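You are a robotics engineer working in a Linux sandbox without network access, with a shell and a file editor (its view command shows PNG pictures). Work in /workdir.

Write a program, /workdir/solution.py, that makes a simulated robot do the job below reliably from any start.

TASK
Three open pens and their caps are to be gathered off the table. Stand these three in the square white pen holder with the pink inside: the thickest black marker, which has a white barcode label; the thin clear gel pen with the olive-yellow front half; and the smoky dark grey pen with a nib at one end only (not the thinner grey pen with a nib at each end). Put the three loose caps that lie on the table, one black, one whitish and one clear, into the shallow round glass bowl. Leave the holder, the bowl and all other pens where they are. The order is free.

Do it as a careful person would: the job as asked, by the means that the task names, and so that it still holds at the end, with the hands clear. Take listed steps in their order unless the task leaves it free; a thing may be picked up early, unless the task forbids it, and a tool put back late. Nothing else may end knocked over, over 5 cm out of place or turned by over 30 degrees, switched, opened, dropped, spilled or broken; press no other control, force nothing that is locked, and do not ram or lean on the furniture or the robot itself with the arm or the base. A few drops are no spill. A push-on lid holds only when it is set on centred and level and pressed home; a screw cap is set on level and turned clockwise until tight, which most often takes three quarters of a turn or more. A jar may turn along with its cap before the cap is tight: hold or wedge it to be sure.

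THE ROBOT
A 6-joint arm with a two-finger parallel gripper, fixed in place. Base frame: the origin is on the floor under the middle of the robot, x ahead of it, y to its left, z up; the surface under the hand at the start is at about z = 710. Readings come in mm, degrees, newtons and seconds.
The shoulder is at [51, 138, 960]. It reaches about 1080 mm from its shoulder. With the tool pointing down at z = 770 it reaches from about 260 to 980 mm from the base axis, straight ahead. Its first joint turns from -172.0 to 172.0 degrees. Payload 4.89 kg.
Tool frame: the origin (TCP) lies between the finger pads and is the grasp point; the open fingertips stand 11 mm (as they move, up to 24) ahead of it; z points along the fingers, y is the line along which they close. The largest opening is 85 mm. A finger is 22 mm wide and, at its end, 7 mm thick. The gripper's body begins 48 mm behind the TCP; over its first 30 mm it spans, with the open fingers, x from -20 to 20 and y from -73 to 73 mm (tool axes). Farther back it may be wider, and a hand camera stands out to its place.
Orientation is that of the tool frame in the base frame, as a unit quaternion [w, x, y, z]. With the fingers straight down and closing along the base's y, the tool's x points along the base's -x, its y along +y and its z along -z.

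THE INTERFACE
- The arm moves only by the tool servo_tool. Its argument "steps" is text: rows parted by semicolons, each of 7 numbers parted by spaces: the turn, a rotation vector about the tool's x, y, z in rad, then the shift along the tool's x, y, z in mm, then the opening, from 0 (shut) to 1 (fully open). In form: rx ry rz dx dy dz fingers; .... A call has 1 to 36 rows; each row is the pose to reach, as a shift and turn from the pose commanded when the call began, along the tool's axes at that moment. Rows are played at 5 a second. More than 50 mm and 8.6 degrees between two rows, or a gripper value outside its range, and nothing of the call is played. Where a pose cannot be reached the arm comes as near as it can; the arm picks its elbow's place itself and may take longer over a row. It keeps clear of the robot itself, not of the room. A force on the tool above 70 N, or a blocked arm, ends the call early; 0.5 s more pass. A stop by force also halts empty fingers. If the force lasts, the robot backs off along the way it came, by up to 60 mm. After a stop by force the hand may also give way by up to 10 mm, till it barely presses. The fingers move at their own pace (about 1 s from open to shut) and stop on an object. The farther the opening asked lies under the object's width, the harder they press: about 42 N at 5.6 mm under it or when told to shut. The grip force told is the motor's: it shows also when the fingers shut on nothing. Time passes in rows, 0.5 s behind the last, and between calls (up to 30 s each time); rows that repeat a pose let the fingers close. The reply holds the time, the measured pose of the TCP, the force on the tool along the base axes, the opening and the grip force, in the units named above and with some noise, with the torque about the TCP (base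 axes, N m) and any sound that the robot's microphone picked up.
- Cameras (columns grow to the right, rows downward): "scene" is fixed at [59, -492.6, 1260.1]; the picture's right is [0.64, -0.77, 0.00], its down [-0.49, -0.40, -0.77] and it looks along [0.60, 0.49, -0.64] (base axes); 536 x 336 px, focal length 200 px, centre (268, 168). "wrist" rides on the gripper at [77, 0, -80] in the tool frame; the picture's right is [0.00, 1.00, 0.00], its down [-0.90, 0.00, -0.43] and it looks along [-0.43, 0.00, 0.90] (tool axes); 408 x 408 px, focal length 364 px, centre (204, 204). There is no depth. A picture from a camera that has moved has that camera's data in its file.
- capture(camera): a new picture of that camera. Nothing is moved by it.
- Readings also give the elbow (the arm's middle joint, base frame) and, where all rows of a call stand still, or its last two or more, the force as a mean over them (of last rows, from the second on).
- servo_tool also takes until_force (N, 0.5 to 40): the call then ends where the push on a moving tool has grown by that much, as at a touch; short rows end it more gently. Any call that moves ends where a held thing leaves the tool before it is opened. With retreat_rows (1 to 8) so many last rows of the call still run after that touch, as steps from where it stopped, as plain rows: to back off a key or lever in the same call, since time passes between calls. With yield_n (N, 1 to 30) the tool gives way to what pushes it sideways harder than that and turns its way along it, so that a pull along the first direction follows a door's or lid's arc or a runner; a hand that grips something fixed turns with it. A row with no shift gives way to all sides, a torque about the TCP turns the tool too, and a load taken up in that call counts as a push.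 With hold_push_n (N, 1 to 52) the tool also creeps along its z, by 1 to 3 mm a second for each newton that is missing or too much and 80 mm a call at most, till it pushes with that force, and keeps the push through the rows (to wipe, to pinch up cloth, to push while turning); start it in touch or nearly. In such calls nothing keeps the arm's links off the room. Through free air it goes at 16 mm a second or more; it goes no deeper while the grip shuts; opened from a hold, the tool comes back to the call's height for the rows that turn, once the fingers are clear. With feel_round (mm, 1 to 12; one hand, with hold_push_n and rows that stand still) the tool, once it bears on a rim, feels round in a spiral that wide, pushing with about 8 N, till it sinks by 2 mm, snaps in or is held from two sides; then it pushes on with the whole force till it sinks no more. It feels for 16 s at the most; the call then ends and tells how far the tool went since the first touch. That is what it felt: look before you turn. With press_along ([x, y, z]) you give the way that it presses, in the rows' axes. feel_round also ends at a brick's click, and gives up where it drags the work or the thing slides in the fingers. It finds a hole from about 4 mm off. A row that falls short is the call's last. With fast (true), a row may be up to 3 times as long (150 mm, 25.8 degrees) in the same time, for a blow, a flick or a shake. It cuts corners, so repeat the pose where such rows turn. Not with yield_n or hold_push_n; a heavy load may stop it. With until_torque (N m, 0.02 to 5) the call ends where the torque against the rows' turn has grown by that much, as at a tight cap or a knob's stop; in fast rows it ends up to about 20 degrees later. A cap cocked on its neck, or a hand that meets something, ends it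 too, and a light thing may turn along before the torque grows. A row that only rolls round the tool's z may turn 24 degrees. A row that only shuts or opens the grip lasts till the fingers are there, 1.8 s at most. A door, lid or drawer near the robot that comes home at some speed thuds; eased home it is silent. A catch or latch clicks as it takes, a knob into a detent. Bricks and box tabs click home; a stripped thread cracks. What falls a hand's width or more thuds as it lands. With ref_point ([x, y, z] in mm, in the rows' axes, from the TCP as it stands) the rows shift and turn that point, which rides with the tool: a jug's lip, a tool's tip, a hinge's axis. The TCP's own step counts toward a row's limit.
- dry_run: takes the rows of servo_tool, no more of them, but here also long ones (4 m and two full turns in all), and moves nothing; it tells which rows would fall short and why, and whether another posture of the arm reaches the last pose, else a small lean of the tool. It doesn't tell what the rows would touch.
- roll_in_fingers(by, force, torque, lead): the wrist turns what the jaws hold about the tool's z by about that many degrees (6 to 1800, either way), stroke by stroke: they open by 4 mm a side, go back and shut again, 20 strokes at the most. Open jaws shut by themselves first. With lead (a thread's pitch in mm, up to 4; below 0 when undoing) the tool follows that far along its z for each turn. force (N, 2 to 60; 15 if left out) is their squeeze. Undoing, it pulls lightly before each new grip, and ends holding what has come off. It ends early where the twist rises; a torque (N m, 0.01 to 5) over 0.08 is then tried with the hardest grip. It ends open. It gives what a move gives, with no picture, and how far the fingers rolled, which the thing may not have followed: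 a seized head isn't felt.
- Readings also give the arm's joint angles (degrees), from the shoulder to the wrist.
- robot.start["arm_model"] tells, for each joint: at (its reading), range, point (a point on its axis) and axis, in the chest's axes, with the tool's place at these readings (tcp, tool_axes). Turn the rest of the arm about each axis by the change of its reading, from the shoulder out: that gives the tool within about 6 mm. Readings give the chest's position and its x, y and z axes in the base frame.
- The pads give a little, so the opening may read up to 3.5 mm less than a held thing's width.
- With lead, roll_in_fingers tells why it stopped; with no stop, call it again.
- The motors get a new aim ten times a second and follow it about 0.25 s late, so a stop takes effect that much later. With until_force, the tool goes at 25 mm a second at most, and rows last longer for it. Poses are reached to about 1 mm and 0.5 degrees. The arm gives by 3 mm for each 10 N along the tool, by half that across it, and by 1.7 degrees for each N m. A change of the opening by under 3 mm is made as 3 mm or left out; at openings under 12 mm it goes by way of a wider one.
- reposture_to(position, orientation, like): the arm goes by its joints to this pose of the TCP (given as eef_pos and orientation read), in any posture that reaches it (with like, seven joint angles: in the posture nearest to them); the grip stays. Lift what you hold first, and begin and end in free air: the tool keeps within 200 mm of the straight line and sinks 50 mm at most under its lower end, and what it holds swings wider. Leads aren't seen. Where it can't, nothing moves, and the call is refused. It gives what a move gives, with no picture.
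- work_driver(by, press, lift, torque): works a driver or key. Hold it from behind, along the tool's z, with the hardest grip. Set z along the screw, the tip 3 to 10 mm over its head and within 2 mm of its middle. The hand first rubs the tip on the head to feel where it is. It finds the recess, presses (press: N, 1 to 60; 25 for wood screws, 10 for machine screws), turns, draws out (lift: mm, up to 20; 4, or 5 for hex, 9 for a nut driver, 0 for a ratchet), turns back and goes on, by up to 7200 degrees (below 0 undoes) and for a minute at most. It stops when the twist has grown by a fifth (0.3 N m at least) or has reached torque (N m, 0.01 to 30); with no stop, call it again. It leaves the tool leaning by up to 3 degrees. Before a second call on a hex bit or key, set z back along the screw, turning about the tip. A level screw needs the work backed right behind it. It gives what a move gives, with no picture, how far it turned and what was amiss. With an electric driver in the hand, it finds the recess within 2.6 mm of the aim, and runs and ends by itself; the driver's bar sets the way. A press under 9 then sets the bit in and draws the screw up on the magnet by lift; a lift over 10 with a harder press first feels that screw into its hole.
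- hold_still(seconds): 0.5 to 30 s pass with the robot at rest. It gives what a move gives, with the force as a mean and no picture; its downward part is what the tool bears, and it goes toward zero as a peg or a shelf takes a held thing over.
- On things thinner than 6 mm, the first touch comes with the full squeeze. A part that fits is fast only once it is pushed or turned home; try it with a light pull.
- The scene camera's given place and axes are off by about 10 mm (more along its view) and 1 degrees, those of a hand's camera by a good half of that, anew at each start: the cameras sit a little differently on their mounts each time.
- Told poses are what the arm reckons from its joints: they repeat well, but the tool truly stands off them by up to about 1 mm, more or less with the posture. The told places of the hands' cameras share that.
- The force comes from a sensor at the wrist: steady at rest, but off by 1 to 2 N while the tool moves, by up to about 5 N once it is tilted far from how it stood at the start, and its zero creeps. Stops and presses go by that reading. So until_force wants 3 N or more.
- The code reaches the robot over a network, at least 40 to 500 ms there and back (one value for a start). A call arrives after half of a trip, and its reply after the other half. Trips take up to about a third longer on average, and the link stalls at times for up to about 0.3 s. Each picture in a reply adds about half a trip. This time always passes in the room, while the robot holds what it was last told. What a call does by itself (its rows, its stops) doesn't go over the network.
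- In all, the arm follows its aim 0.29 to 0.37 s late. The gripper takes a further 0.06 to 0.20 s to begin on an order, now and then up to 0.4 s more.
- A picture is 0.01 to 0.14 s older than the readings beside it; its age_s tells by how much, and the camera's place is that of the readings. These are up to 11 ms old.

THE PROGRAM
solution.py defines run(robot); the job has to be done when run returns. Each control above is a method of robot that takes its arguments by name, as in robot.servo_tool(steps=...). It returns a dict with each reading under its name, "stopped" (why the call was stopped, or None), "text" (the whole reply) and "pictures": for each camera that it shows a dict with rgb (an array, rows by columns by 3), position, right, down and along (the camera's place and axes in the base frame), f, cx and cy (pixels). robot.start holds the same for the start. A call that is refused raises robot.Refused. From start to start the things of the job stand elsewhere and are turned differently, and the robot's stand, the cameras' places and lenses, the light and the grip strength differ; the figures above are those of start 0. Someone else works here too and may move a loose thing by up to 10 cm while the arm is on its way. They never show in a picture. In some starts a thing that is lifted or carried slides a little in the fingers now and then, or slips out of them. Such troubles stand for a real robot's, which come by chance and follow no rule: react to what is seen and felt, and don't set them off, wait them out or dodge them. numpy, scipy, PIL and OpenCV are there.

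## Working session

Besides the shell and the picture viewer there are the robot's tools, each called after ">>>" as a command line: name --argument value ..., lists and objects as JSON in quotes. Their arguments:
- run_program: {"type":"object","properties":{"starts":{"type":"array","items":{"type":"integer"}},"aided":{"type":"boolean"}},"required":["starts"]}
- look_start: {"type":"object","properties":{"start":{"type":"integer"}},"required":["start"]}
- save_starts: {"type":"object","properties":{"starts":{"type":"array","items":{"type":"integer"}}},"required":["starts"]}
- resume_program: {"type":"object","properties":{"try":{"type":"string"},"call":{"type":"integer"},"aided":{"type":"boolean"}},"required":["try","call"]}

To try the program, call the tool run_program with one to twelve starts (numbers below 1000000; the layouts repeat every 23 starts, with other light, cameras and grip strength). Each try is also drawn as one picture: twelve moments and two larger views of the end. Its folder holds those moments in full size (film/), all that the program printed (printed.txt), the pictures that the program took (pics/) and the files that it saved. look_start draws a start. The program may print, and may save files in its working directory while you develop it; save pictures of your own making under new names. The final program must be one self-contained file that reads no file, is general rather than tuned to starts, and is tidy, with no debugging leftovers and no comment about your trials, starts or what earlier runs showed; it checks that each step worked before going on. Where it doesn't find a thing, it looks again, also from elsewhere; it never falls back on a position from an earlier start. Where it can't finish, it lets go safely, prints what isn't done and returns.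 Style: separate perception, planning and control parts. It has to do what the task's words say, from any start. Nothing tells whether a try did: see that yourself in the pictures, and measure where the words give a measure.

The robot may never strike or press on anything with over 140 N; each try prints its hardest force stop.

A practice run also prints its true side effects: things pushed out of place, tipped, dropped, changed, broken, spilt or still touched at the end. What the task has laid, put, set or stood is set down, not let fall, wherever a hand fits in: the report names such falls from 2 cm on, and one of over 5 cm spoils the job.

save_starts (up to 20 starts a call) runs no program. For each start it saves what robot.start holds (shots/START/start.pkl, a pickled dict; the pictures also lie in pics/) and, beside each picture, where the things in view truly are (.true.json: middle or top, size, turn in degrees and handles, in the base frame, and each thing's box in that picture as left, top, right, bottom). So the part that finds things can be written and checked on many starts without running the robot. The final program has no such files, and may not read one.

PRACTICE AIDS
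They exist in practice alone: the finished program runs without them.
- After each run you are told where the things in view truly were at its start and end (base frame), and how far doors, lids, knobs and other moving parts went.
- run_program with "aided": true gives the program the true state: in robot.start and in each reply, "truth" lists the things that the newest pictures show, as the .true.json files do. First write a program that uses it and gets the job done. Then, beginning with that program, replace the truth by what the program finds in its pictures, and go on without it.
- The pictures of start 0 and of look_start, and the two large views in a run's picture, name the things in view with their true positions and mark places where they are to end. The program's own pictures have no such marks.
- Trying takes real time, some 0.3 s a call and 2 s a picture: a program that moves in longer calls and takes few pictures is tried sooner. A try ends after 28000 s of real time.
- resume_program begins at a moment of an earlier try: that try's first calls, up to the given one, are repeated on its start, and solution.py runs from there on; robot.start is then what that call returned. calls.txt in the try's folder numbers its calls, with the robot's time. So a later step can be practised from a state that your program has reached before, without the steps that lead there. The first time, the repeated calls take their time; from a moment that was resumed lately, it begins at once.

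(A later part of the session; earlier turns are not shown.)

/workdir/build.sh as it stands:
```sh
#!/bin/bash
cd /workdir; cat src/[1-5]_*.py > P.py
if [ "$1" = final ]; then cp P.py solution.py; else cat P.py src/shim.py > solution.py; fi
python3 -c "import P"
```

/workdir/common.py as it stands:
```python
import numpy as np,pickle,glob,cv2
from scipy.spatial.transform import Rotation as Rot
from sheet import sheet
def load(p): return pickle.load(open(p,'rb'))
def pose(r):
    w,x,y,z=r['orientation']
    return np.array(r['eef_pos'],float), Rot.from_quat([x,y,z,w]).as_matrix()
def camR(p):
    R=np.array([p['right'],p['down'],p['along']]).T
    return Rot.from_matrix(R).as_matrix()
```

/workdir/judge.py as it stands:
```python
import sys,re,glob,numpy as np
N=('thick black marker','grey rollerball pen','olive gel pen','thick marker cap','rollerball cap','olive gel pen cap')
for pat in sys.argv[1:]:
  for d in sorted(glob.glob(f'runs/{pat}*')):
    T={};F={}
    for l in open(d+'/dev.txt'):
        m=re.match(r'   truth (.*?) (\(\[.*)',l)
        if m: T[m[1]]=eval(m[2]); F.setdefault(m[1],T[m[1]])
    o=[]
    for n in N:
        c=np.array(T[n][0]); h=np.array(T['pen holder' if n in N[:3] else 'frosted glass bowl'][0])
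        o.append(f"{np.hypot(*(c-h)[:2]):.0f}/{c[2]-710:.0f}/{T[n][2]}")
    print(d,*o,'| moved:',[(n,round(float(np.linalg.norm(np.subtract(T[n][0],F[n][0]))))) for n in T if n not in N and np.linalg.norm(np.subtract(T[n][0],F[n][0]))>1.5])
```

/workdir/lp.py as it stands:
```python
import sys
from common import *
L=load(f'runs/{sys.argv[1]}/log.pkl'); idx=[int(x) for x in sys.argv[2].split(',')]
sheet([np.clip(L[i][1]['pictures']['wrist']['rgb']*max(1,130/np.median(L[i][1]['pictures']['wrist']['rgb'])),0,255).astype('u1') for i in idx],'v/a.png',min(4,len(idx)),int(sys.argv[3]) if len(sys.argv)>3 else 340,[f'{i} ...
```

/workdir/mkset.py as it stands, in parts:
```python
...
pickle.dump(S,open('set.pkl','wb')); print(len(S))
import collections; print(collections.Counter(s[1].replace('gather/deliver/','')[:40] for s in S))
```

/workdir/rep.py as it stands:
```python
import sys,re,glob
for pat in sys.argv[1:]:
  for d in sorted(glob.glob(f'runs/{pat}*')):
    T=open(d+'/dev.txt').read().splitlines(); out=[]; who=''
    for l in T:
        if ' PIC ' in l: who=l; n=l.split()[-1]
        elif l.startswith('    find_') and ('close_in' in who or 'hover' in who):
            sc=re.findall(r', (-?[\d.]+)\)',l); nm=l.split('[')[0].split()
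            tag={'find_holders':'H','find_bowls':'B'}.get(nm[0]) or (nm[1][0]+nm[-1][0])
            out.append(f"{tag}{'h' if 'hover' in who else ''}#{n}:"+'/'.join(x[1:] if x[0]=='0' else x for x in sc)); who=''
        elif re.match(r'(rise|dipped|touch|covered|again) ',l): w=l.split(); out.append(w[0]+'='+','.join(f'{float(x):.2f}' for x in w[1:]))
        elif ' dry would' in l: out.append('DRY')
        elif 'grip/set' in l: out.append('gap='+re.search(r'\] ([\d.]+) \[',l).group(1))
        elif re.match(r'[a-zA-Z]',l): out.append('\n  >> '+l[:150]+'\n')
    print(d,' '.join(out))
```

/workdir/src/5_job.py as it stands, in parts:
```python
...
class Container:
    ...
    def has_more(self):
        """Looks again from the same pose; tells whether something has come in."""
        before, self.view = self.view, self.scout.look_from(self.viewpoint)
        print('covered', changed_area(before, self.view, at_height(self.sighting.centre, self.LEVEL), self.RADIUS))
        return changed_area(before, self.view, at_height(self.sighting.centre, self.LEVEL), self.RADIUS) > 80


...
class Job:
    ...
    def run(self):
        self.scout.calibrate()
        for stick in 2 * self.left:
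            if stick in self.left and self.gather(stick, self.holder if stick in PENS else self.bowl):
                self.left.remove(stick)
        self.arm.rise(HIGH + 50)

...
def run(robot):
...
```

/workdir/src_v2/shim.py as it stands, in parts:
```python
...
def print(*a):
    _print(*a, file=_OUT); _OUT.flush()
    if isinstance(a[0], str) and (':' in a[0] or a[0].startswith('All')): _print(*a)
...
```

>>> resume_program --try "006_start12" --call 102 --aided true

```text
start 12: the program ran to its end; ended at 578 s after 135 calls; force stops 0; side effects: big marker is still touched; big marker/cap was dropped, not set down; rollerball/cap was dropped, not set down; olive pen/cap was dropped, not set down; thick marker cap was let fall 7 cm into its place; rollerball cap was let fall 6 cm into its place; picture: runs/016_start12/film.png
truly, at the start (base frame, mm): thick black marker middle [632.0, -97.0, 718.0], turned -97.0 degrees; pen holder middle [794.0, -91.0, 761.0], turned 75.0 degrees; thick marker cap middle [642.0, -388.0, 717.0], turned -125.0 degrees; frosted glass bowl middle [327.0, -299.0, 730.0], turned -166.0 degrees; grey rollerball pen middle [634.0, -35.0, 715.0], turned -92.0 degrees; rollerball cap middle [604.0, -392.0, 715.0], turned 12.0 degrees; olive gel pen middle [633.0, -71.0, 714.0], turned -94.0 degrees; olive gel pen cap middle [750.0, -436.0, 714.0], turned 81.0 degrees; sponge middle [570.0, 240.0, 726.0]; dried-out brown marker middle [687.0, 296.0, 717.0], turned -90.0 degrees; long double marker cap middle [602.0, -117.0, 716.0], turned 81.0 degrees; black brush pen middle [673.0, -116.0, 715.0], turned -98.0 degrees; black double marker middle [667.0, -128.0, 715.0], turned -99.0 degrees; peach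 gel pen middle [646.0, -135.0, 715.0], turned -99.0 degrees; grey twin-tip pen middle [637.0, -145.0, 714.0], turned -100.0 degrees; black sign pen middle [657.0, -162.0, 715.0], turned -99.0 degrees
truly, at the end (base frame, mm): thick black marker middle [727.0, -139.0, 897.0], turned 111.0 degrees; pen holder middle [794.0, -91.0, 761.0], turned 75.0 degrees; thick marker cap middle [623.0, 43.0, 718.0], turned 177.0 degrees; frosted glass bowl middle [327.0, -299.0, 730.0], turned -166.0 degrees; rollerball cap middle [535.0, -210.0, 716.0], turned -88.0 degrees; olive gel pen middle [389.0, -456.0, 714.0], turned -93.0 degrees; black brush pen middle [673.0, -116.0, 715.0], turned -98.0 degrees; black double marker middle [667.0, -128.0, 715.0], turned -99.0 degrees; black sign pen middle [655.0, -159.0, 715.0], turned -99.0 degrees; peach gel pen middle [646.0, -135.0, 715.0], turned -99.0 degrees; grey twin-tip pen middle [637.0, -144.0, 714.0], turned -99.0 degrees; charcoal pencil guard middle [669.0, -257.0, 714.0], turned -88.0 degrees; long grey twin marker cap middle [663.0, -273.0, 722.0], turned -88.0 degrees; long red twin marker cap middle [662.0, -266.0, 715.0], turned -88.0 degrees; white gel pen cap middle [639.0, -244.0, 714.0], turned -92.0 degrees; long double marker cap middle [602.0, -117.0, 716.0], turned 81.0 degrees
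truly, parts that move: broad pen nib turns from 0 (shut) to 2 (open) degrees: 0 at the start, 0 to 0 on the way, 0 at the end; album cover turns from 0 (shut) to 178 (open) degrees: -0 at the start, -0 to -0 on the way, -0 at the end; pen button slides from 0 (shut) to 5 (open) mm: -0 at the start, -0 to -0 on the way, -0 at the end
black marker: it slipped out of the fingers
 0.12, 0), (53, 60, -1.5, 1.5, 0.25, 0.15, 0), (-52.5, 26.5, np.float64(-8.0), np.float64(-5.557266963671978), np.float64(0.7450913787049089), 0.3, -0.02)), ((26.5, 35, -8, 8, 0.2, 0.12, 0), (-61, -52, -8, 8, 0.24, 0.14, -0.01), (-52.5, 26.5, -8, 8, 0.18, 0.12, 0), (35, 45, -6, 6, 0.17, 0.1, 0), (45, 53, -4, 4, 0.2, 0.12, 0), (53, 60, -1.5, 1.5, 0.25, 0.15, 0), (-52.5, 26.5, np.float64(5.557266963671978), np.float64(8.0), np.float64(0.7450913787049089), 0.3, -0.02), (14, 25, np.float64(5.754718402709209), np.float64(8.0), np.float64(0.777486656039905), 0.3, 0.18))), opaque=True, glossy=False)
```

```bash
cd /workdir && python3 rep.py 015 016; python3 judge.py 015 016
```

```text
runs/015_start3 H#22:.99 bm#23:.5/.24 bmh#24:.64/.29 gap=15.5 H#25:.99 
  >> Traceback (most recent call last):
 
  >> KeyError: Stick(name='black marker', length=122, width=16, sure=0.34, grips=(np.int64(44), np.int64(-48), np.int64(-57)), looks=(((26.5, 35, -8, 8, 0.
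 
  >> cpu 32

runs/016_start12 H#22:.97/.4 bm#23:.7/.17 bmh#24:.65 gap=16.5 
  >> black marker: it slipped out of the fingers
 bm#25:.26/.15 bm#26:.45/.16 bmh#27:.28/.12 gap=12.9 H#28:.98/.37 
  >> Traceback (most recent call last):
 
  >> KeyError: Stick(name='black marker', length=122, width=16, sure=0.34, grips=(np.int64(44), np.int64(-48), np.int64(-57)), looks=(((26.5, 35, -8, 8, 0.
 
  >> cpu 37

runs/015_start3 85/200/65 277/5/90 146/4/90 824/7/91 479/5/90 679/5/90 | moved: []
runs/016_start12 82/187/65 404/5/90 545/4/90 452/8/91 226/6/90 433/4/90 | moved: [('frosted gel pen', 8)]
```

```bash
cd /workdir && grep -B7 -A2 "slipped" runs/016_start12/dev.txt | sed "s|gather/deliver/||; s|search/close_in/tour/||" | cut -c1-170; ./build.sh; cat > swap.sh <<'EOF'
sed -i 's/(-57, 44, -48)/(44, -57, -48)/; s/(-54, 46, -45)/(46, -54, -45)/; s/(-59, 50, -48)/(50, -59, -48)/; s/(0, 11, -11)/(11, 0, -11)/; s/(-6, 15, -19)/(15, -6, -19)/; s/(0, 14, -14)/(-14, 0, 14)/' solution.py
EOF
sh swap.sh; diff solution.py P.py | grep -c '^<.*Stick('; export OMP_NUM_THREADS=1; python3 lp.py 016_start12 24,25,26,27,28 320
```

```text
115 receive/locate/look_from/travel/move 532.4 [481.7, -626.0, 895.4] 16.5 [0.6, 0.0, 1.2] -43.0 
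   truth thick black marker ([440.0, -616.0, 875.0], -106.0, 90)
116 receive/locate/look_from/travel/move 537.8 [756.5, -153.0, 939.0] 0.0 [0.2, -0.5, 0.1] -8.6 stopped in row 23: the held thing left the tool; the commanded pose is now
   truth thick black marker ([619.0, -202.0, 719.0], 65.0, 89)
   truth rollerball cap ([540.0, -201.0, 716.0], -70.0, 90)
   truth black sign pen ([655.0, -158.0, 715.0], -99.0, 90)
   truth grey twin-tip pen ([637.0, -144.0, 714.0], -99.0, 90)
black marker: it slipped out of the fingers
118 look_from/travel/move 540.4 [698.0, -137.8, 886.4] 85.2 [0.3, -0.2, 0.7] -9.2 
   truth thick black marker ([618.0, -203.0, 718.0], 66.0, 90)
6
```

View /workdir/v/a.png

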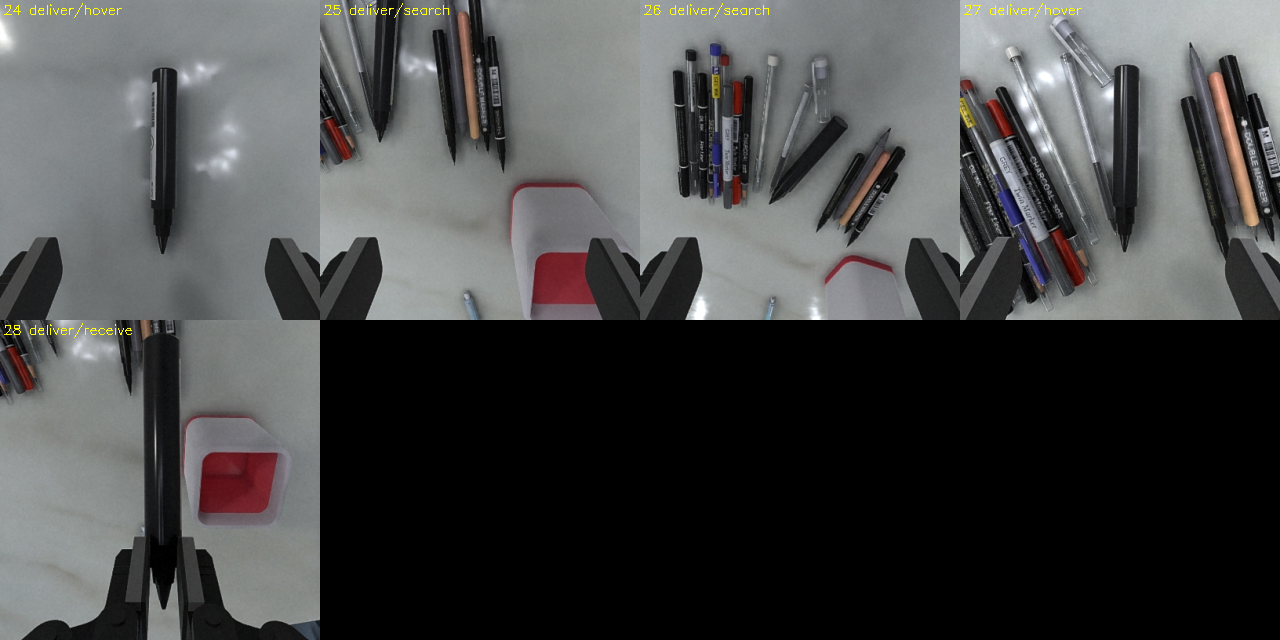

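>>> resume_program --try "006_start3" --call 101 --aided true

```text
start 3: the program ran to its end; ended at 1000 s after 309 calls; force stops 0; side effects: none; picture: runs/017_start3/film.png
truly, at the start (base frame, mm): thick black marker middle [632.0, -97.0, 718.0], turned -97.0 degrees; pen holder middle [938.0, -65.0, 761.0], turned -161.0 degrees; frosted glass bowl middle [462.0, -636.0, 730.0], turned 23.0 degrees; grey rollerball pen middle [634.0, -35.0, 715.0], turned -92.0 degrees; olive gel pen middle [633.0, -71.0, 714.0], turned -94.0 degrees; long double marker cap middle [602.0, -117.0, 716.0], turned 81.0 degrees; broad pen nib middle [576.0, -134.0, 714.0], turned to 0.0 degrees (shut 0.0, open 2.0); peach gel pen middle [646.0, -135.0, 715.0], turned -99.0 degrees; black brush pen middle [673.0, -116.0, 715.0], turned -98.0 degrees; grey twin-tip pen middle [637.0, -144.0, 714.0], turned -100.0 degrees; black double marker middle [667.0, -128.0, 715.0], turned -99.0 degrees; black sign pen middle [657.0, -161.0, 715.0], turned -99.0 degrees; frosted gel pen middle [600.0, -219.0, 714.0], turned -97.0 degrees
truly, at the end (base frame, mm): pen holder middle [938.0, -65.0, 761.0], turned -161.0 degrees; thick marker cap middle [457.0, -663.0, 725.0], turned 149.0 degrees; frosted glass bowl middle [462.0, -637.0, 730.0], turned 24.0 degrees; rollerball cap middle [449.0, -631.0, 723.0], turned -32.0 degrees; olive gel pen cap middle [485.0, -623.0, 723.0], turned -32.0 degrees; grey twin marker middle [624.0, -274.0, 721.0], turned -88.0 degrees; black charcoal pencil middle [608.0, -259.0, 714.0], turned -88.0 degrees; scribble pad middle [575.0, -885.0, 715.0], turned -94.0 degrees; phone stand middle [752.0, -823.0, 747.0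], turned -114.0 degrees; frosted gel pen middle [600.0, -219.0, 714.0], turned -97.0 degrees
truly, parts that move: broad pen nib turns from 0 (shut) to 2 (open) degrees: 0 at the start, 0 to 0 on the way, 0 at the end; album cover turns from 0 (shut) to 178 (open) degrees: -0 at the start, -0 to -0 on the way, -0 at the end; pen button slides from 0 (shut) to 5 (open) mm: -0 at the start, -0 to -0 on the way, -0 at the end; third album page turns from 0 (shut) to 152 (open) degrees: -0 at the start, -0 to -0 on the way, -0 at the end
smoky grey pen: the fingers did not get it
All three pens stand in the holder and all three caps lie in the bowl.
```

```bash
cd /workdir && python3 rep.py 017; python3 judge.py 017
```

```text
runs/017_start3 H#22:.99 bm#23:.49/.25 bmh#24:.68/.31 gap=15.5 H#25:.98 dipped=0.27 covered=1579.00 sp#28:.81/.44 DRY sph#29:.78/.42 gap=0.0 
  >> smoky grey pen: the fingers did not get it
 sp#30:.77/.41 sp#31:.89/.51 DRY sph#32:.81/.43 gap=10.5 H#33:.93 dipped=0.39 covered=269.00 op#36:.96/.74 oph#37:.87/.6 gap=6.1 H#38:.9 dipped=0.47 covered=126.00 B#41:.86 bc#42:.7 bch#43:.47 gap=15.1 B#44:.86 touch=8.10 covered=1237.00 wc#46:.21/.21 wc#47:.34/.33 wc#48:.42/.33 wch#49:.56/.21 gap=13.7 B#50:.84 touch=8.14 covered=1271.00 cc#52:.88 cch#53:.83 gap=8.8 B#54:.89 touch=9.12 covered=468.00 
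  >> All three pens stand in the holder and all three caps lie in the bowl.
 
  >> cpu 46

runs/017_start3 26/66/13 26/62/168 23/72/10 26/15/91 14/13/90 27/13/90 | moved: []
```

```bash
cd /workdir && grep -B3 -A3 "receive/release" runs/017_start3/dev.txt | sed "s|gather/deliver/||; s|search/close_in/tour/||" | cut -c1-110 | head -24; export OMP_NUM_THREADS=1; python3 lp.py 017_start3 25,38,40,46,47,48,49,55 300
```

```text
dipped 0.2676493405740884
129 receive/feel 535.2 [932.0, -44.3, 837.4] 15.5 [1.2, 3.4, -3.0] -28.8 
   truth thick black marker ([948.0, -48.0, 792.0], 35.0, 14)
130 receive/release/set_fingers 536.7 [932.0, -44.3, 837.4] 27.9 [0.9, 3.4, -2.2] -28.8 
   truth thick black marker ([950.0, -42.0, 776.0], 33.0, 13)
131 receive/move 540.1 [895.2, -52.9, 872.7] 27.9 [1.4, 3.2, -3.2] -30.0 
132 receive/rise/move 541.9 [894.8, -52.2, 908.2] 27.9 [1.8, 2.9, -3.0] -30.0 
--
dipped 0.38548752834467115
186 receive/feel 687.3 [947.6, -87.2, 838.0] 10.5 [1.6, 4.5, -1.7] -21.2 
   truth grey rollerball pen ([959.0, -75.0, 782.0], -133.0, 168)
187 receive/release/set_fingers 689.1 [947.6, -87.2, 838.0] 23.1 [1.4, 4.5, -1.8] -21.2 
   truth grey rollerball pen ([962.0, -76.0, 772.0], -130.0, 168)
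188 receive/move 692.5 [913.0, -102.6, 872.6] 23.1 [2.2, 4.2, -2.0] -23.4 
189 receive/rise/move 694.2 [913.1, -102.6, 907.8] 23.1 [1.6, 4.2, -2.4] -23.4 
--
dipped 0.46569814366424533
215 receive/feel 765.4 [890.5, -79.4, 832.6] 6.1 [2.3, 4.5, -2.5] -14.1 
   truth olive gel pen ([920.0, -70.0, 787.0], -169.0, 10)
216 receive/release/set_fingers 767.1 [890.5, -79.4, 832.8] 18.9 [2.4, 4.2, -2.3] -14.1 
   truth olive gel pen ([916.0, -70.0, 782.0], -163.0, 10)
217 receive/move 770.5 [849.3, -93.2, 854.9] 18.9 [3.5, 4.0, -3.6] -15.6 
218 receive/rise/move 772.2 [849.1, -92.9, 901.3] 18.9 [2.3, 4.1, -2.8] -15.6 
--
```

View /workdir/v/a.png

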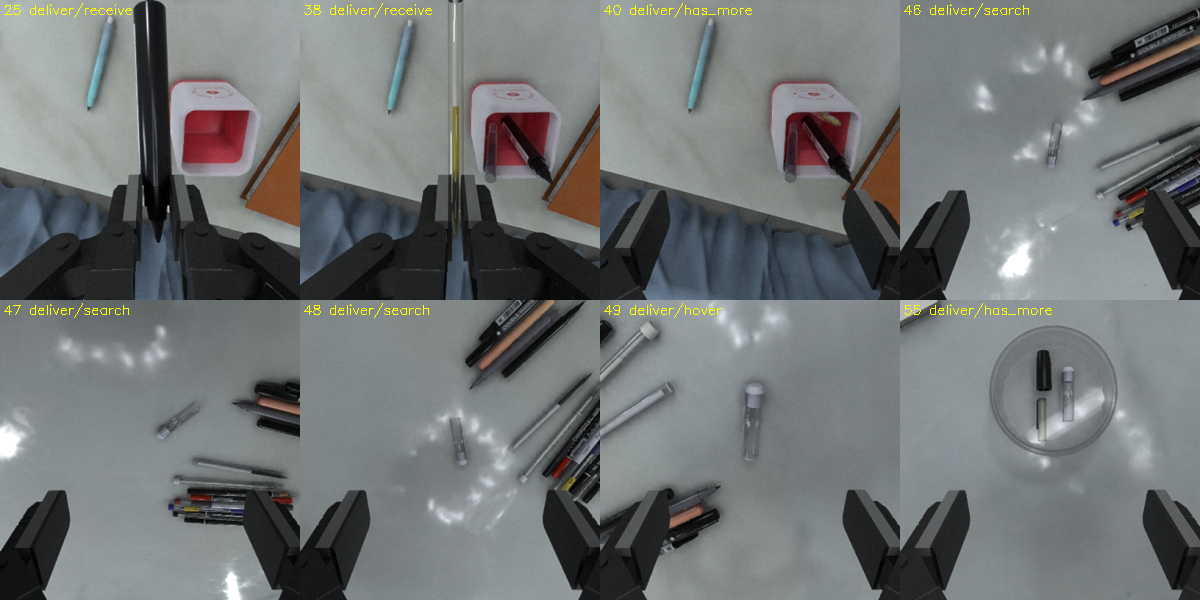

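```bash
cd /workdir && sed -i 's/(-57, 44, -48)/(-57, 43, -48)/' src/1_head.py && ./build.sh
```

```text
(no output)
```

>>> run_program --starts '[21,26,22]' --aided true

```text
start 21: the program ran to its end; ended at 499 s after 222 calls; force stops 0; side effects: none; picture: runs/018_start21/film.png
truly, at the start (base frame, mm): thick black marker middle [632.0, -47.0, 718.0], turned -97.0 degrees; pen holder middle [913.0, 0.0, 761.0], turned 40.0 degrees; frosted glass bowl middle [451.0, -363.0, 730.0], turned -13.0 degrees; grey rollerball pen middle [634.0, 15.0, 715.0], turned -92.0 degrees; olive gel pen middle [633.0, -21.0, 714.0], turned -94.0 degrees; sponge middle [570.0, 290.0, 726.0]; dried-out brown marker middle [687.0, 346.0, 717.0], turned -90.0 degrees
truly, at the end (base frame, mm): thick black marker middle [916.0, 23.0, 774.0], turned 134.0 degrees; pen holder middle [913.0, 0.0, 761.0], turned 40.0 degrees; thick marker cap middle [448.0, -389.0, 725.0], turned -28.0 degrees; frosted glass bowl middle [451.0, -363.0, 730.0], turned -13.0 degrees; rollerball cap middle [436.0, -356.0, 723.0], turned 155.0 degrees; olive gel pen cap middle [471.0, -346.0, 722.0], turned 153.0 degrees; short black twin marker cap middle [558.0, -268.0, 714.0], turned 90.0 degrees; short grey twin marker cap middle [560.0, -226.0, 721.0], turned 92.0 degrees; short fine liner cap middle [556.0, -249.0, 714.0], turned 90.0 degrees; blue gel pen middle [590.0, -236.0, 719.0], turned -89.0 degrees; short red twin marker cap middle [558.0, -220.0, 714.0], turned 92.0 degrees; black gel pen middle [598.0, -258.0, 714.0], turned -90.0 degrees; red gel pen middle [593.0, -230.0, 714.0], turned -88.0 degrees; black twin marker middle [622.0, -268.0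, 714.0], turned -90.0 degrees; white gel pen middle [586.0, -194.0, 714.0], turned -90.0 degrees; grey twin marker middle [624.0, -224.0, 721.0], turned -88.0 degrees
truly, parts that move: broad pen nib turns from 0 (shut) to 2 (open) degrees: 0 at the start, 0 to 0 on the way, 0 at the end; album cover turns from 0 (shut) to 178 (open) degrees: -0 at the start, -0 to -0 on the way, -0 at the end; third album page turns from 0 (shut) to 152 (open) degrees: -0 at the start, -0 to -0 on the way, -0 at the end; pen button slides from 0 (shut) to 5 (open) mm: -0 at the start, -0 to -0 on the way, -0 at the end
All three pens stand in the holder and all three caps lie in the bowl.

start 26: the program ran to its end; ended at 538 s after 227 calls; force stops 0; side effects: none; picture: runs/018_start26/film.png
truly, at the start (base frame, mm): thick black marker middle [632.0, -97.0, 718.0], turned -97.0 degrees; pen holder middle [938.0, -65.0, 761.0], turned -161.0 degrees; thick marker cap middle [642.0, -388.0, 717.0], turned -125.0 degrees; frosted glass bowl middle [462.0, -636.0, 730.0], turned 23.0 degrees; grey rollerball pen middle [634.0, -35.0, 715.0], turned -92.0 degrees; rollerball cap middle [604.0, -392.0, 715.0], turned 12.0 degrees; olive gel pen middle [633.0, -71.0, 714.0], turned -94.0 degrees; olive gel pen cap middle [750.0, -436.0, 714.0], turned 81.0 degrees; broad pen nib middle [576.0, -134.0, 714.0], turned to 0.0 degrees (shut 0.0, open 2.0); short grey twin marker cap middle [560.0, -277.0, 721.0], turned 92.0 degrees; white gel pen middle [586.0, -244.0, 714.0], turned -90.0 degrees; frosted gel pen middle [600.0, -220.0, 714.0], turned -97.0 degrees; short red twin marker cap middle [558.0, -270.0, 714.0], turned 92.0 degrees;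 long double marker cap middle [602.0, -117.0, 716.0], turned 81.0 degrees; blue gel pen middle [590.0, -286.0, 719.0], turned -89.0 degrees; black charcoal pencil middle [608.0, -259.0, 714.0], turned -88.0 degrees
truly, at the end (base frame, mm): thick black marker middle [949.0, -45.0, 774.0], turned 114.0 degrees; pen holder middle [938.0, -65.0, 761.0], turned -161.0 degrees; thick marker cap middle [464.0, -660.0, 725.0], turned -19.0 degrees; frosted glass bowl middle [462.0, -636.0, 730.0], turned 23.0 degrees; rollerball cap middle [446.0, -631.0, 723.0], turned 166.0 degrees; olive gel pen cap middle [479.0, -616.0, 722.0], turned 164.0 degrees; scribble pad middle [575.0, -885.0, 715.0], turned -94.0 degrees; phone stand middle [752.0, -824.0, 747.0], turned -114.0 degrees
truly, parts that move: broad pen nib turns from 0 (shut) to 2 (open) degrees: 0 at the start, 0 to 0 on the way, 0 at the end; album cover turns from 0 (shut) to 178 (open) degrees: -0 at the start, -0 to -0 on the way, -0 at the end; pen button slides from 0 (shut) to 5 (open) mm: -0 at the start, -0 to -0 on the way, -0 at the end; third album page turns from 0 (shut) to 152 (open) degrees: -0 at the start, -0 to -0 on the way, -0 at the end
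All three pens stand in the holder and all three caps lie in the bowl.

start 22: the program ran to its end; ended at 528 s after 220 calls; force stops 0; side effects: none; picture: runs/018_start22/film.png
truly, at the start (base frame, mm): thick black marker middle [632.0, -147.0, 718.0], turned -97.0 degrees; pen holder middle [805.0, -184.0, 761.0], turned 60.0 degrees; thick marker cap middle [642.0, -438.0, 717.0], turned -125.0 degrees; frosted glass bowl middle [330.0, -561.0, 730.0], turned 118.0 degrees; grey rollerball pen middle [634.0, -85.0, 715.0], turned -92.0 degrees; rollerball cap middle [604.0, -442.0, 715.0], turned 12.0 degrees; olive gel pen middle [633.0, -121.0, 714.0], turned -94.0 degrees; olive gel pen cap middle [750.0, -486.0, 714.0], turned 81.0 degrees; short grey twin marker cap middle [560.0, -327.0, 721.0], turned 92.0 degrees; short red twin marker cap middle [558.0, -320.0, 714.0], turned 92.0 degrees; short fine liner cap middle [556.0, -349.0, 714.0], turned 90.0 degrees; short black twin marker cap middle [558.0, -369.0, 714.0], turned 90.0 degrees; white gel pen middle [586.0, -294.0, 714.0], turned -90.0 degrees; blue gel pen middle [590.0, -336.0, 719.0], turned -89.0 degrees; red gel pen middle [592.0, -330.0, 714.0], turned -88.0 degrees; frosted gel pen middle [600.0, -270.0, 714.0], turned -97.0 degrees
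truly, at the end (base frame, mm): pen holder middle [805.0, -184.0, 761.0], turned 60.0 degrees; thick marker cap middle [324.0, -586.0, 725.0], turned -34.0 degrees; frosted glass bowl middle [330.0, -561.0, 730.0], turned 118.0 degrees; rollerball cap middle [315.0, -553.0, 723.0], turned 148.0 degrees; olive gel pen cap middle [352.0, -545.0, 722.0], turned 147.0 degrees; grey twin marker middle [624.0, -324.0, 721.0], turned -88.0 degrees; black charcoal pencil middle [608.0, -309.0, 714.0], turned -88.0 degrees; frosted gel pen middle [600.0, -270.0, 714.0], turned -97.0 degrees
truly, parts that move: broad pen nib turns from 0 (shut) to 2 (open) degrees: 0 at the start, 0 to 0 on the way, 0 at the end; album cover turns from 0 (shut) to 178 (open) degrees: -0 at the start, -0 to -0 on the way, -0 at the end; pen button slides from 0 (shut) to 5 (open) mm: -0 at the start, -0 to -0 on the way, -0 at the end
All three pens stand in the holder and all three caps lie in the bowl.
```

>>> resume_program --try "006_start17" --call 101 --aided true

```text
start 17: the program ran to its end; ended at 746 s after 232 calls; force stops 0; side effects: none; picture: runs/019_start17/film.png
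truly, at the start (base frame, mm): thick black marker middle [682.0, -97.0, 718.0], turned -97.0 degrees; pen holder middle [867.0, -39.0, 761.0], turned -170.0 degrees; thick marker cap middle [692.0, -388.0, 717.0], turned -125.0 degrees; frosted glass bowl middle [344.0, -557.0, 730.0], turned -139.0 degrees; grey rollerball pen middle [684.0, -35.0, 715.0], turned -92.0 degrees; rollerball cap middle [654.0, -392.0, 715.0], turned 12.0 degrees; olive gel pen middle [683.0, -71.0, 714.0], turned -94.0 degrees; olive gel pen cap middle [800.0, -436.0, 714.0], turned 81.0 degrees; short grey twin marker cap middle [610.0, -277.0, 721.0], turned 92.0 degrees; short red twin marker cap middle [608.0, -270.0, 714.0], turned 92.0 degrees; white gel pen middle [636.0, -244.0, 714.0], turned -90.0 degrees; short fine liner cap middle [606.0, -299.0, 714.0], turned 90.0 degrees; broad pen nib middle [626.0, -134.0, 714.0], turned to 0.0 degrees (shut 0.0, open 2.0); blue gel pen middle [640.0, -286.0, 719.0], turned -89.0 degrees; frosted gel pen middle [650.0, -220.0, 714.0], turned -97.0 degrees; short black twin marker cap middle [608.0, -319.0, 714.0], turned 90.0 degrees
truly, at the end (base frame, mm): thick black marker middle [880.0, -20.0, 774.0], turned 13.0 degrees; pen holder middle [867.0, -39.0, 761.0], turned -170.0 degrees; thick marker cap middle [331.0, -579.0, 725.0], turned 121.0 degrees; frosted glass bowl middle [344.0, -557.0, 730.0], turned -138.0 degrees; rollerball cap middle [336.0, -546.0, 723.0], turned -59.0 degrees; olive gel pen cap middle [370.0, -554.0, 722.0], turned 121.0 degrees; black gel pen middle [648.0, -308.0, 714.0], turned -90.0 degrees; blue gel pen middle [640.0, -286.0, 719.0], turned -89.0 degrees; black twin marker middle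 [672.0, -319.0, 714.0], turned -90.0 degrees; black fine liner middle [671.0, -299.0, 714.0], turned -90.0 degrees; dark sketching pencil middle [669.0, -291.0, 714.0], turned -90.0 degrees; grey twin marker middle [674.0, -274.0, 721.0], turned -88.0 degrees; white gel pen middle [636.0, -244.0, 714.0], turned -90.0 degrees; black charcoal pencil middle [658.0, -259.0, 714.0], turned -88.0 degrees; frosted gel pen middle [650.0, -220.0, 714.0], turned -97.0 degrees
truly, parts that move: broad pen nib turns from 0 (shut) to 2 (open) degrees: 0 at the start, 0 to 0 on the way, 0 at the end; right table drawer slides from 0 (shut) to 280 (open) mm: 0 at the start, 0 to 0 on the way, 0 at the end; left table drawer slides from 0 (shut) to 280 (open) mm: -0 at the start, -0 to -0 on the way, -0 at the end; album cover turns from 0 (shut) to 178 (open) degrees: -0 at the start, -0 to -0 on the way, -0 at the end; pen button slides from 0 (shut) to 5 (open) mm: -0 at the start, -0 to -0 on the way, -0 at the end
All three pens stand in the holder and all three caps lie in the bowl.
```

>>> resume_program --try "006_start22" --call 101 --aided true

```text
start 22: the program ran to its end; ended at 855 s after 259 calls; force stops 0; side effects: none; picture: runs/020_start22/film.png
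truly, at the start (base frame, mm): thick black marker middle [632.0, -147.0, 718.0], turned -97.0 degrees; pen holder middle [805.0, -184.0, 761.0], turned 60.0 degrees; thick marker cap middle [642.0, -438.0, 717.0], turned -125.0 degrees; frosted glass bowl middle [330.0, -561.0, 730.0], turned 118.0 degrees; grey rollerball pen middle [634.0, -85.0, 715.0], turned -92.0 degrees; rollerball cap middle [604.0, -442.0, 715.0], turned 12.0 degrees; olive gel pen middle [633.0, -121.0, 714.0], turned -94.0 degrees; olive gel pen cap middle [750.0, -486.0, 714.0], turned 81.0 degrees; short grey twin marker cap middle [560.0, -327.0, 721.0], turned 92.0 degrees; short red twin marker cap middle [558.0, -320.0, 714.0], turned 92.0 degrees; short fine liner cap middle [556.0, -349.0, 714.0], turned 90.0 degrees; short black twin marker cap middle [558.0, -369.0, 714.0], turned 90.0 degrees; white gel pen middle [586.0, -294.0, 714.0], turned -90.0 degrees; blue gel pen middle [590.0, -336.0, 719.0], turned -89.0 degrees; red gel pen middle [592.0, -330.0, 714.0], turned -88.0 degrees; frosted gel pen middle [600.0, -270.0, 714.0], turned -97.0 degrees
truly, at the end (base frame, mm): pen holder middle [805.0, -184.0, 761.0], turned 60.0 degrees; thick marker cap middle [334.0, -585.0, 726.0], turned 171.0 degrees; frosted glass bowl middle [330.0, -561.0, 730.0], turned 118.0 degrees; rollerball cap middle [312.0, -557.0, 724.0], turned 167.0 degrees; olive gel pen cap middle [347.0, -538.0, 722.0], turned 167.0 degrees; grey twin marker middle [624.0, -324.0, 721.0], turned -88.0 degrees; black charcoal pencil middle [608.0, -309.0, 714.0], turned -88.0 degrees; frosted gel pen middle [600.0, -270.0, 714.0], turned -97.0 degrees
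truly, parts that move: broad pen nib turns from 0 (shut) to 2 (open) degrees: 0 at the start, 0 to 0 on the way, 0 at the end; album cover turns from 0 (shut) to 178 (open) degrees: -0 at the start, -0 to -0 on the way, -0 at the end; third album page turns from 0 (shut) to 152 (open) degrees: -0 at the start, -0 to -0 on the way, -0 at the end; pen button slides from 0 (shut) to 5 (open) mm: -0 at the start, -0 to -0 on the way, -0 at the end
All three pens stand in the holder and all three caps lie in the bowl.
```

```bash
cd /workdir && python3 rep.py 018 019 020 | cut -c1-500; python3 judge.py 018 019 020
```

```text
runs/018_start21 H#16:.97 bm#17:.57/.27 bmh#18:.68/.16 gap=16.3 H#19:.97 dipped=0.21 covered=1358.00 sp#22:.6/.32 sph#23:.79/.41 gap=10.3 H#24:.91 dipped=0.37 covered=440.00 op#27:.85/.75 oph#28:.91/.38 gap=7.9 H#29:.89 dipped=0.45 covered=253.00 B#32:.84 bc#33:.69/.13 bch#34:.56/.09 gap=17.3 B#35:.88 touch=8.10 covered=997.00 wc#37:.64/.29 wch#38:.64/.31 gap=11.5 B#39:.76 touch=7.50 covered=638.00 cc#41:.85 cch#42:.8 gap=10.3 B#43:.88 touch=7.50 covered=410.00 
  >> All three pens stand in the holder and all three caps lie in the bowl.
 
  >> cpu 39

runs/018_start22 H#16:.99 bm#17:.61/.15 bmh#18:.7/.19 gap=16.4 H#19:.99 dipped=0.22 covered=1222.00 sp#22:.72/.38 sph#23:.75/.39 gap=10.4 H#24:.93 dipped=0.36 covered=217.00 op#27:.83/.57 oph#28:.85/.29 gap=7.9 H#29:.92 dipped=0.44 covered=221.00 B#32:.8 bc#33:.71/.13 bch#34:.56/.09 gap=16.7 B#35:.78 touch=8.20 covered=1178.00 wc#37:.57/.25 wch#38:.59/.23 gap=11.5 B#39:.75 touch=7.58 covered=581.00 cc#41:.81 cch#42:.76 gap=10.4 B#43:.77 touch=8.00 covered=390.00 
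  >> All three pens stand in the holder and all three caps lie in the bowl.
 
  >> cpu 38

runs/018_start26 H#16:.99 bm#17:.57/.21 bmh#18:.68/.17 gap=16.6 H#19:.98 dipped=0.19 covered=1304.00 sp#22:.68/.36 sph#23:.77/.4 gap=10.4 H#24:.93 dipped=0.38 covered=396.00 op#27:.86/.73 oph#28:.89/.35 gap=7.9 H#29:.91 dipped=0.42 covered=229.00 B#32:.79/.28 bc#33:.7/.09 bch#34:.52/.1 gap=16.9 B#35:.83/.26 touch=7.00 covered=1368.00 wc#37:.66/.25 wch#38:.64/.26 gap=11.5 B#39:.83 touch=7.48 covered=715.00 cc#41:.85 cch#42:.79 gap=10.4 B#43:.8 touch=7.90 covered=414.00 
  >> All three pens stand in the holder and all three caps lie in the bowl.
 
  >> cpu 37

runs/019_start17 H#16:.98 bm#17:.72 bmh#18:.7/.24 gap=16.5 H#19:.98 dipped=0.21 covered=1405.00 sp#22:.67/.33 sph#23:.77/.4 gap=10.6 H#24:.95 dipped=0.32 covered=330.00 op#27:.89/.61 oph#28:.67/.26 gap=7.9 H#29:.93 dipped=0.40 covered=235.00 B#32:.8 bc#33:.76/.1 bch#34:.68 gap=15.5 B#35:.79 touch=8.20 covered=1199.00 wc#37:.47/.36 wch#38:.46/.35 gap=13.5 B#39:.77 touch=8.19 covered=536.00 cc#41:.8 cch#42:.74 gap=10.6 B#43:.79 touch=8.20 covered=408.00 
  >> All three pens stand in the holder and all three caps lie in the bowl.
 
  >> cpu 46

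runs/020_start22 H#22:.98 bm#23:.78/.29 bmh#24:.64/.2 gap=16.4 H#25:.99 dipped=0.22 covered=1151.00 sp#28:.58/.34 sph#29:.58/.4 gap=10.4 H#30:.94 dipped=0.34 covered=291.00 op#33:.59/.13 oph#34:.76/.24 oph#35:.85/.29 gap=7.9 H#36:.91 dipped=0.42 covered=209.00 B#39:.76 bc#40:.62 bch#41:.39 gap=15.7 B#42:.77 touch=7.30 covered=1198.00 wc#44:.55/.24 wch#45:.5/.26 gap=11.2 B#46:.76 touch=8.31 covered=584.00 cc#48:.79 cch#49:.81 gap=10.4 B#50:.69 touch=8.20 covered=399.00 
  >> All three pens stand in the holder and all three caps lie in the bowl.
 
  >> cpu 46

runs/018_start21 23/64/167 26/61/168 21/71/169 26/15/91 17/13/90 26/12/90 | moved: []
runs/018_start22 23/64/166 28/62/169 19/70/165 26/15/91 17/13/90 27/12/90 | moved: []
runs/018_start26 23/64/166 26/61/168 22/71/169 24/15/91 17/13/90 26/12/90 | moved: []
runs/019_start17 23/64/166 27/61/168 21/71/169 26/15/91 14/13/90 26/12/90 | moved: []
runs/020_start22 23/64/166 26/61/167 19/70/164 24/16/91 18/14/90 29/12/90 | moved: []
```

```bash
cd /workdir && grep -n -B4 -A4 "olive gel pen: it slipped" runs/012_start26/dev.txt | cut -c1-130
```

```text
224-138 gather/deliver/pick/move 323.1 [531.0, 4.0, 791.0] 7.9 [1.0, 0.7, -0.6] 165.7 
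225-   truth olive gel pen ([589.0, 0.0, 767.0], 86.0, 90)
226-140 gather/deliver/receive/locate/search/close_in/tour/look_from/travel/rise/move 325.1 [530.6, 4.3, 899.0] 0.0 [0.7, 1.4, -0.
227-   truth olive gel pen ([447.0, -3.0, 717.0], 92.0, 90)
228:olive gel pen: it slipped out of the fingers
229-142 gather/deliver/search/close_in/tour/look_from/travel/move 327.4 [617.0, -1.2, 886.8] 85.3 [-0.1, 0.4, 0.2] 168.9 
230-   truth olive gel pen ([447.0, -3.0, 714.0], 92.0, 90)
231-143 gather/deliver/search/close_in/tour/look_from/look/picture PIC 31
232-    find_sticks olive gel pen [([505.8, -0.0], 181.5, 0.69), ([446.6, -1.9], 2.0, 0.51)]
```

>>> resume_program --try "012_start26" --call 142 --aided true

```text
start 26: the program ran to its end; ended at 1387 s after 541 calls; force stops 0; side effects: none; picture: runs/021_start26/film.png
truly, at the start (base frame, mm): thick black marker middle [632.0, -97.0, 718.0], turned -97.0 degrees; pen holder middle [938.0, -65.0, 761.0], turned -161.0 degrees; thick marker cap middle [642.0, -388.0, 717.0], turned -125.0 degrees; frosted glass bowl middle [462.0, -636.0, 730.0], turned 23.0 degrees; grey rollerball pen middle [634.0, -35.0, 715.0], turned -92.0 degrees; rollerball cap middle [604.0, -392.0, 715.0], turned 12.0 degrees; olive gel pen middle [633.0, -71.0, 714.0], turned -94.0 degrees; olive gel pen cap middle [750.0, -436.0, 714.0], turned 81.0 degrees; broad pen nib middle [576.0, -134.0, 714.0], turned to 0.0 degrees (shut 0.0, open 2.0); short grey twin marker cap middle [560.0, -277.0, 721.0], turned 92.0 degrees; white gel pen middle [586.0, -244.0, 714.0], turned -90.0 degrees; frosted gel pen middle [600.0, -220.0, 714.0], turned -97.0 degrees; short red twin marker cap middle [558.0,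 -270.0, 714.0], turned 92.0 degrees; long double marker cap middle [602.0, -117.0, 716.0], turned 81.0 degrees; blue gel pen middle [590.0, -286.0, 719.0], turned -89.0 degrees; black charcoal pencil middle [608.0, -259.0, 714.0], turned -88.0 degrees
truly, at the end (base frame, mm): thick black marker middle [951.0, -43.0, 775.0], turned 113.0 degrees; pen holder middle [938.0, -65.0, 761.0], turned -161.0 degrees; thick marker cap middle [472.0, -658.0, 725.0], turned 0.0 degrees; frosted glass bowl middle [462.0, -636.0, 730.0], turned 23.0 degrees; rollerball cap middle [447.0, -637.0, 723.0], turned -179.0 degrees; dried-out brown marker middle [687.0, 296.0, 717.0], turned -90.0 degrees; album cover middle [905.0, 192.0, 748.0], turned to -0.0 degrees (shut 0.0, open 178.0); sponge middle [570.0, 240.0, 726.0]; photo album middle [905.0, 194.0, 734.0], turned -91.0 degrees
truly, parts that move: broad pen nib turns from 0 (shut) to 2 (open) degrees: 0 at the start, 0 to 0 on the way, 0 at the end; album cover turns from 0 (shut) to 178 (open) degrees: -0 at the start, -0 to -0 on the way, -0 at the end; pen button slides from 0 (shut) to 5 (open) mm: -0 at the start, -0 to -0 on the way, -0 at the end; third album page turns from 0 (shut) to 152 (open) degrees: -0 at the start, -0 to -0 on the way, -0 at the end
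black marker: the black marker was not found
smoky grey pen: the smoky grey pen was not found
olive gel pen: it slipped out of the fingers
black marker: the black marker was not found
smoky grey pen: the smoky grey pen was not found
Not done: black marker, smoky grey pen
```

```bash
cd /workdir && python3 rep.py 021 | cut -c1-700; python3 judge.py 021
```

```text
runs/021_start26 H#16:.91 bm#17:.15/.09 bm#20:.12/.06 bm#21:.15/.11 bm#22:.13/.08 bm#34:.18 bm#35:.12/.07 bm#36:.15/.06 bm#46:.17/.1 bm#47:.15/.06 
  >> black marker: the black marker was not found
 
  >> smoky grey pen: the smoky grey pen was not found
 op#68:.88/.65 DRY oph#69:.82/.5 gap=6.1 
  >> olive gel pen: it slipped out of the fingers
 op#70:.84/.6 DRY oph#71:.78/.5 gap=6.1 H#72:.91 dipped=0.43 covered=119.00 B#75:.79 bc#76:.7/.09 bch#77:.54/.1 gap=17.3 B#78:.81 touch=7.60 covered=1475.00 wc#80:.61/.26 wch#81:.65/.22 gap=11.5 B#82:.8 touch=7.60 covered=732.00 cc#84:.8 cch#85:.78 gap=10.1 B#86:.86 touch=8.90 covered=396.00 bm#88:.15/.06 bm#91:.13/.06 bm#92:.14/.08 bm#93:.13/.08 bm#105:.17 bm#106:.12/.07 bm#107:.13/.07 bm#108:.2/.14 bm#109:.12 bm#119:.12/.08 bm#120:.15/.08 
  >> black marker: the black marker was not found
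 
  >> smoky grey pen: the smoky grey pen was not found
 
  >> Not done: black marker, smoky grey pen
 
  >> cpu 139

runs/021_start26 26/65/170 30/62/171 22/72/10 24/15/91 15/13/90 26/12/90 | moved: []
```

```bash
cd /workdir && sed -i 's/(-59, 50, -48)/(-59, 44, -48)/' src/1_head.py && sed -i 's/self.RADIUS) > 80/self.RADIUS) > 60/' src/5_job.py && ./build.sh && cp -r src src_v3 && cat > brief.py <<'EOF'
import sys,subprocess,re
out=subprocess.run(['python3','rep.py']+sys.argv[1:],capture_output=True,text=True).stdout
for blk in out.split('runs/')[1:]:
    ev=re.findall(r'>> (.*)',blk); n=len(re.findall('#',blk))
    if len(ev)>2 or n>22: print(re.sub(r'\s+',' ',re.sub(r'/\.\d+|>> cpu \d+|All three.*bowl\.','',blk)))
print(subprocess.run(['python3','judge.py']+sys.argv[1:],capture_output=True,text=True).stdout)
EOF
```

```text
(no output)
```

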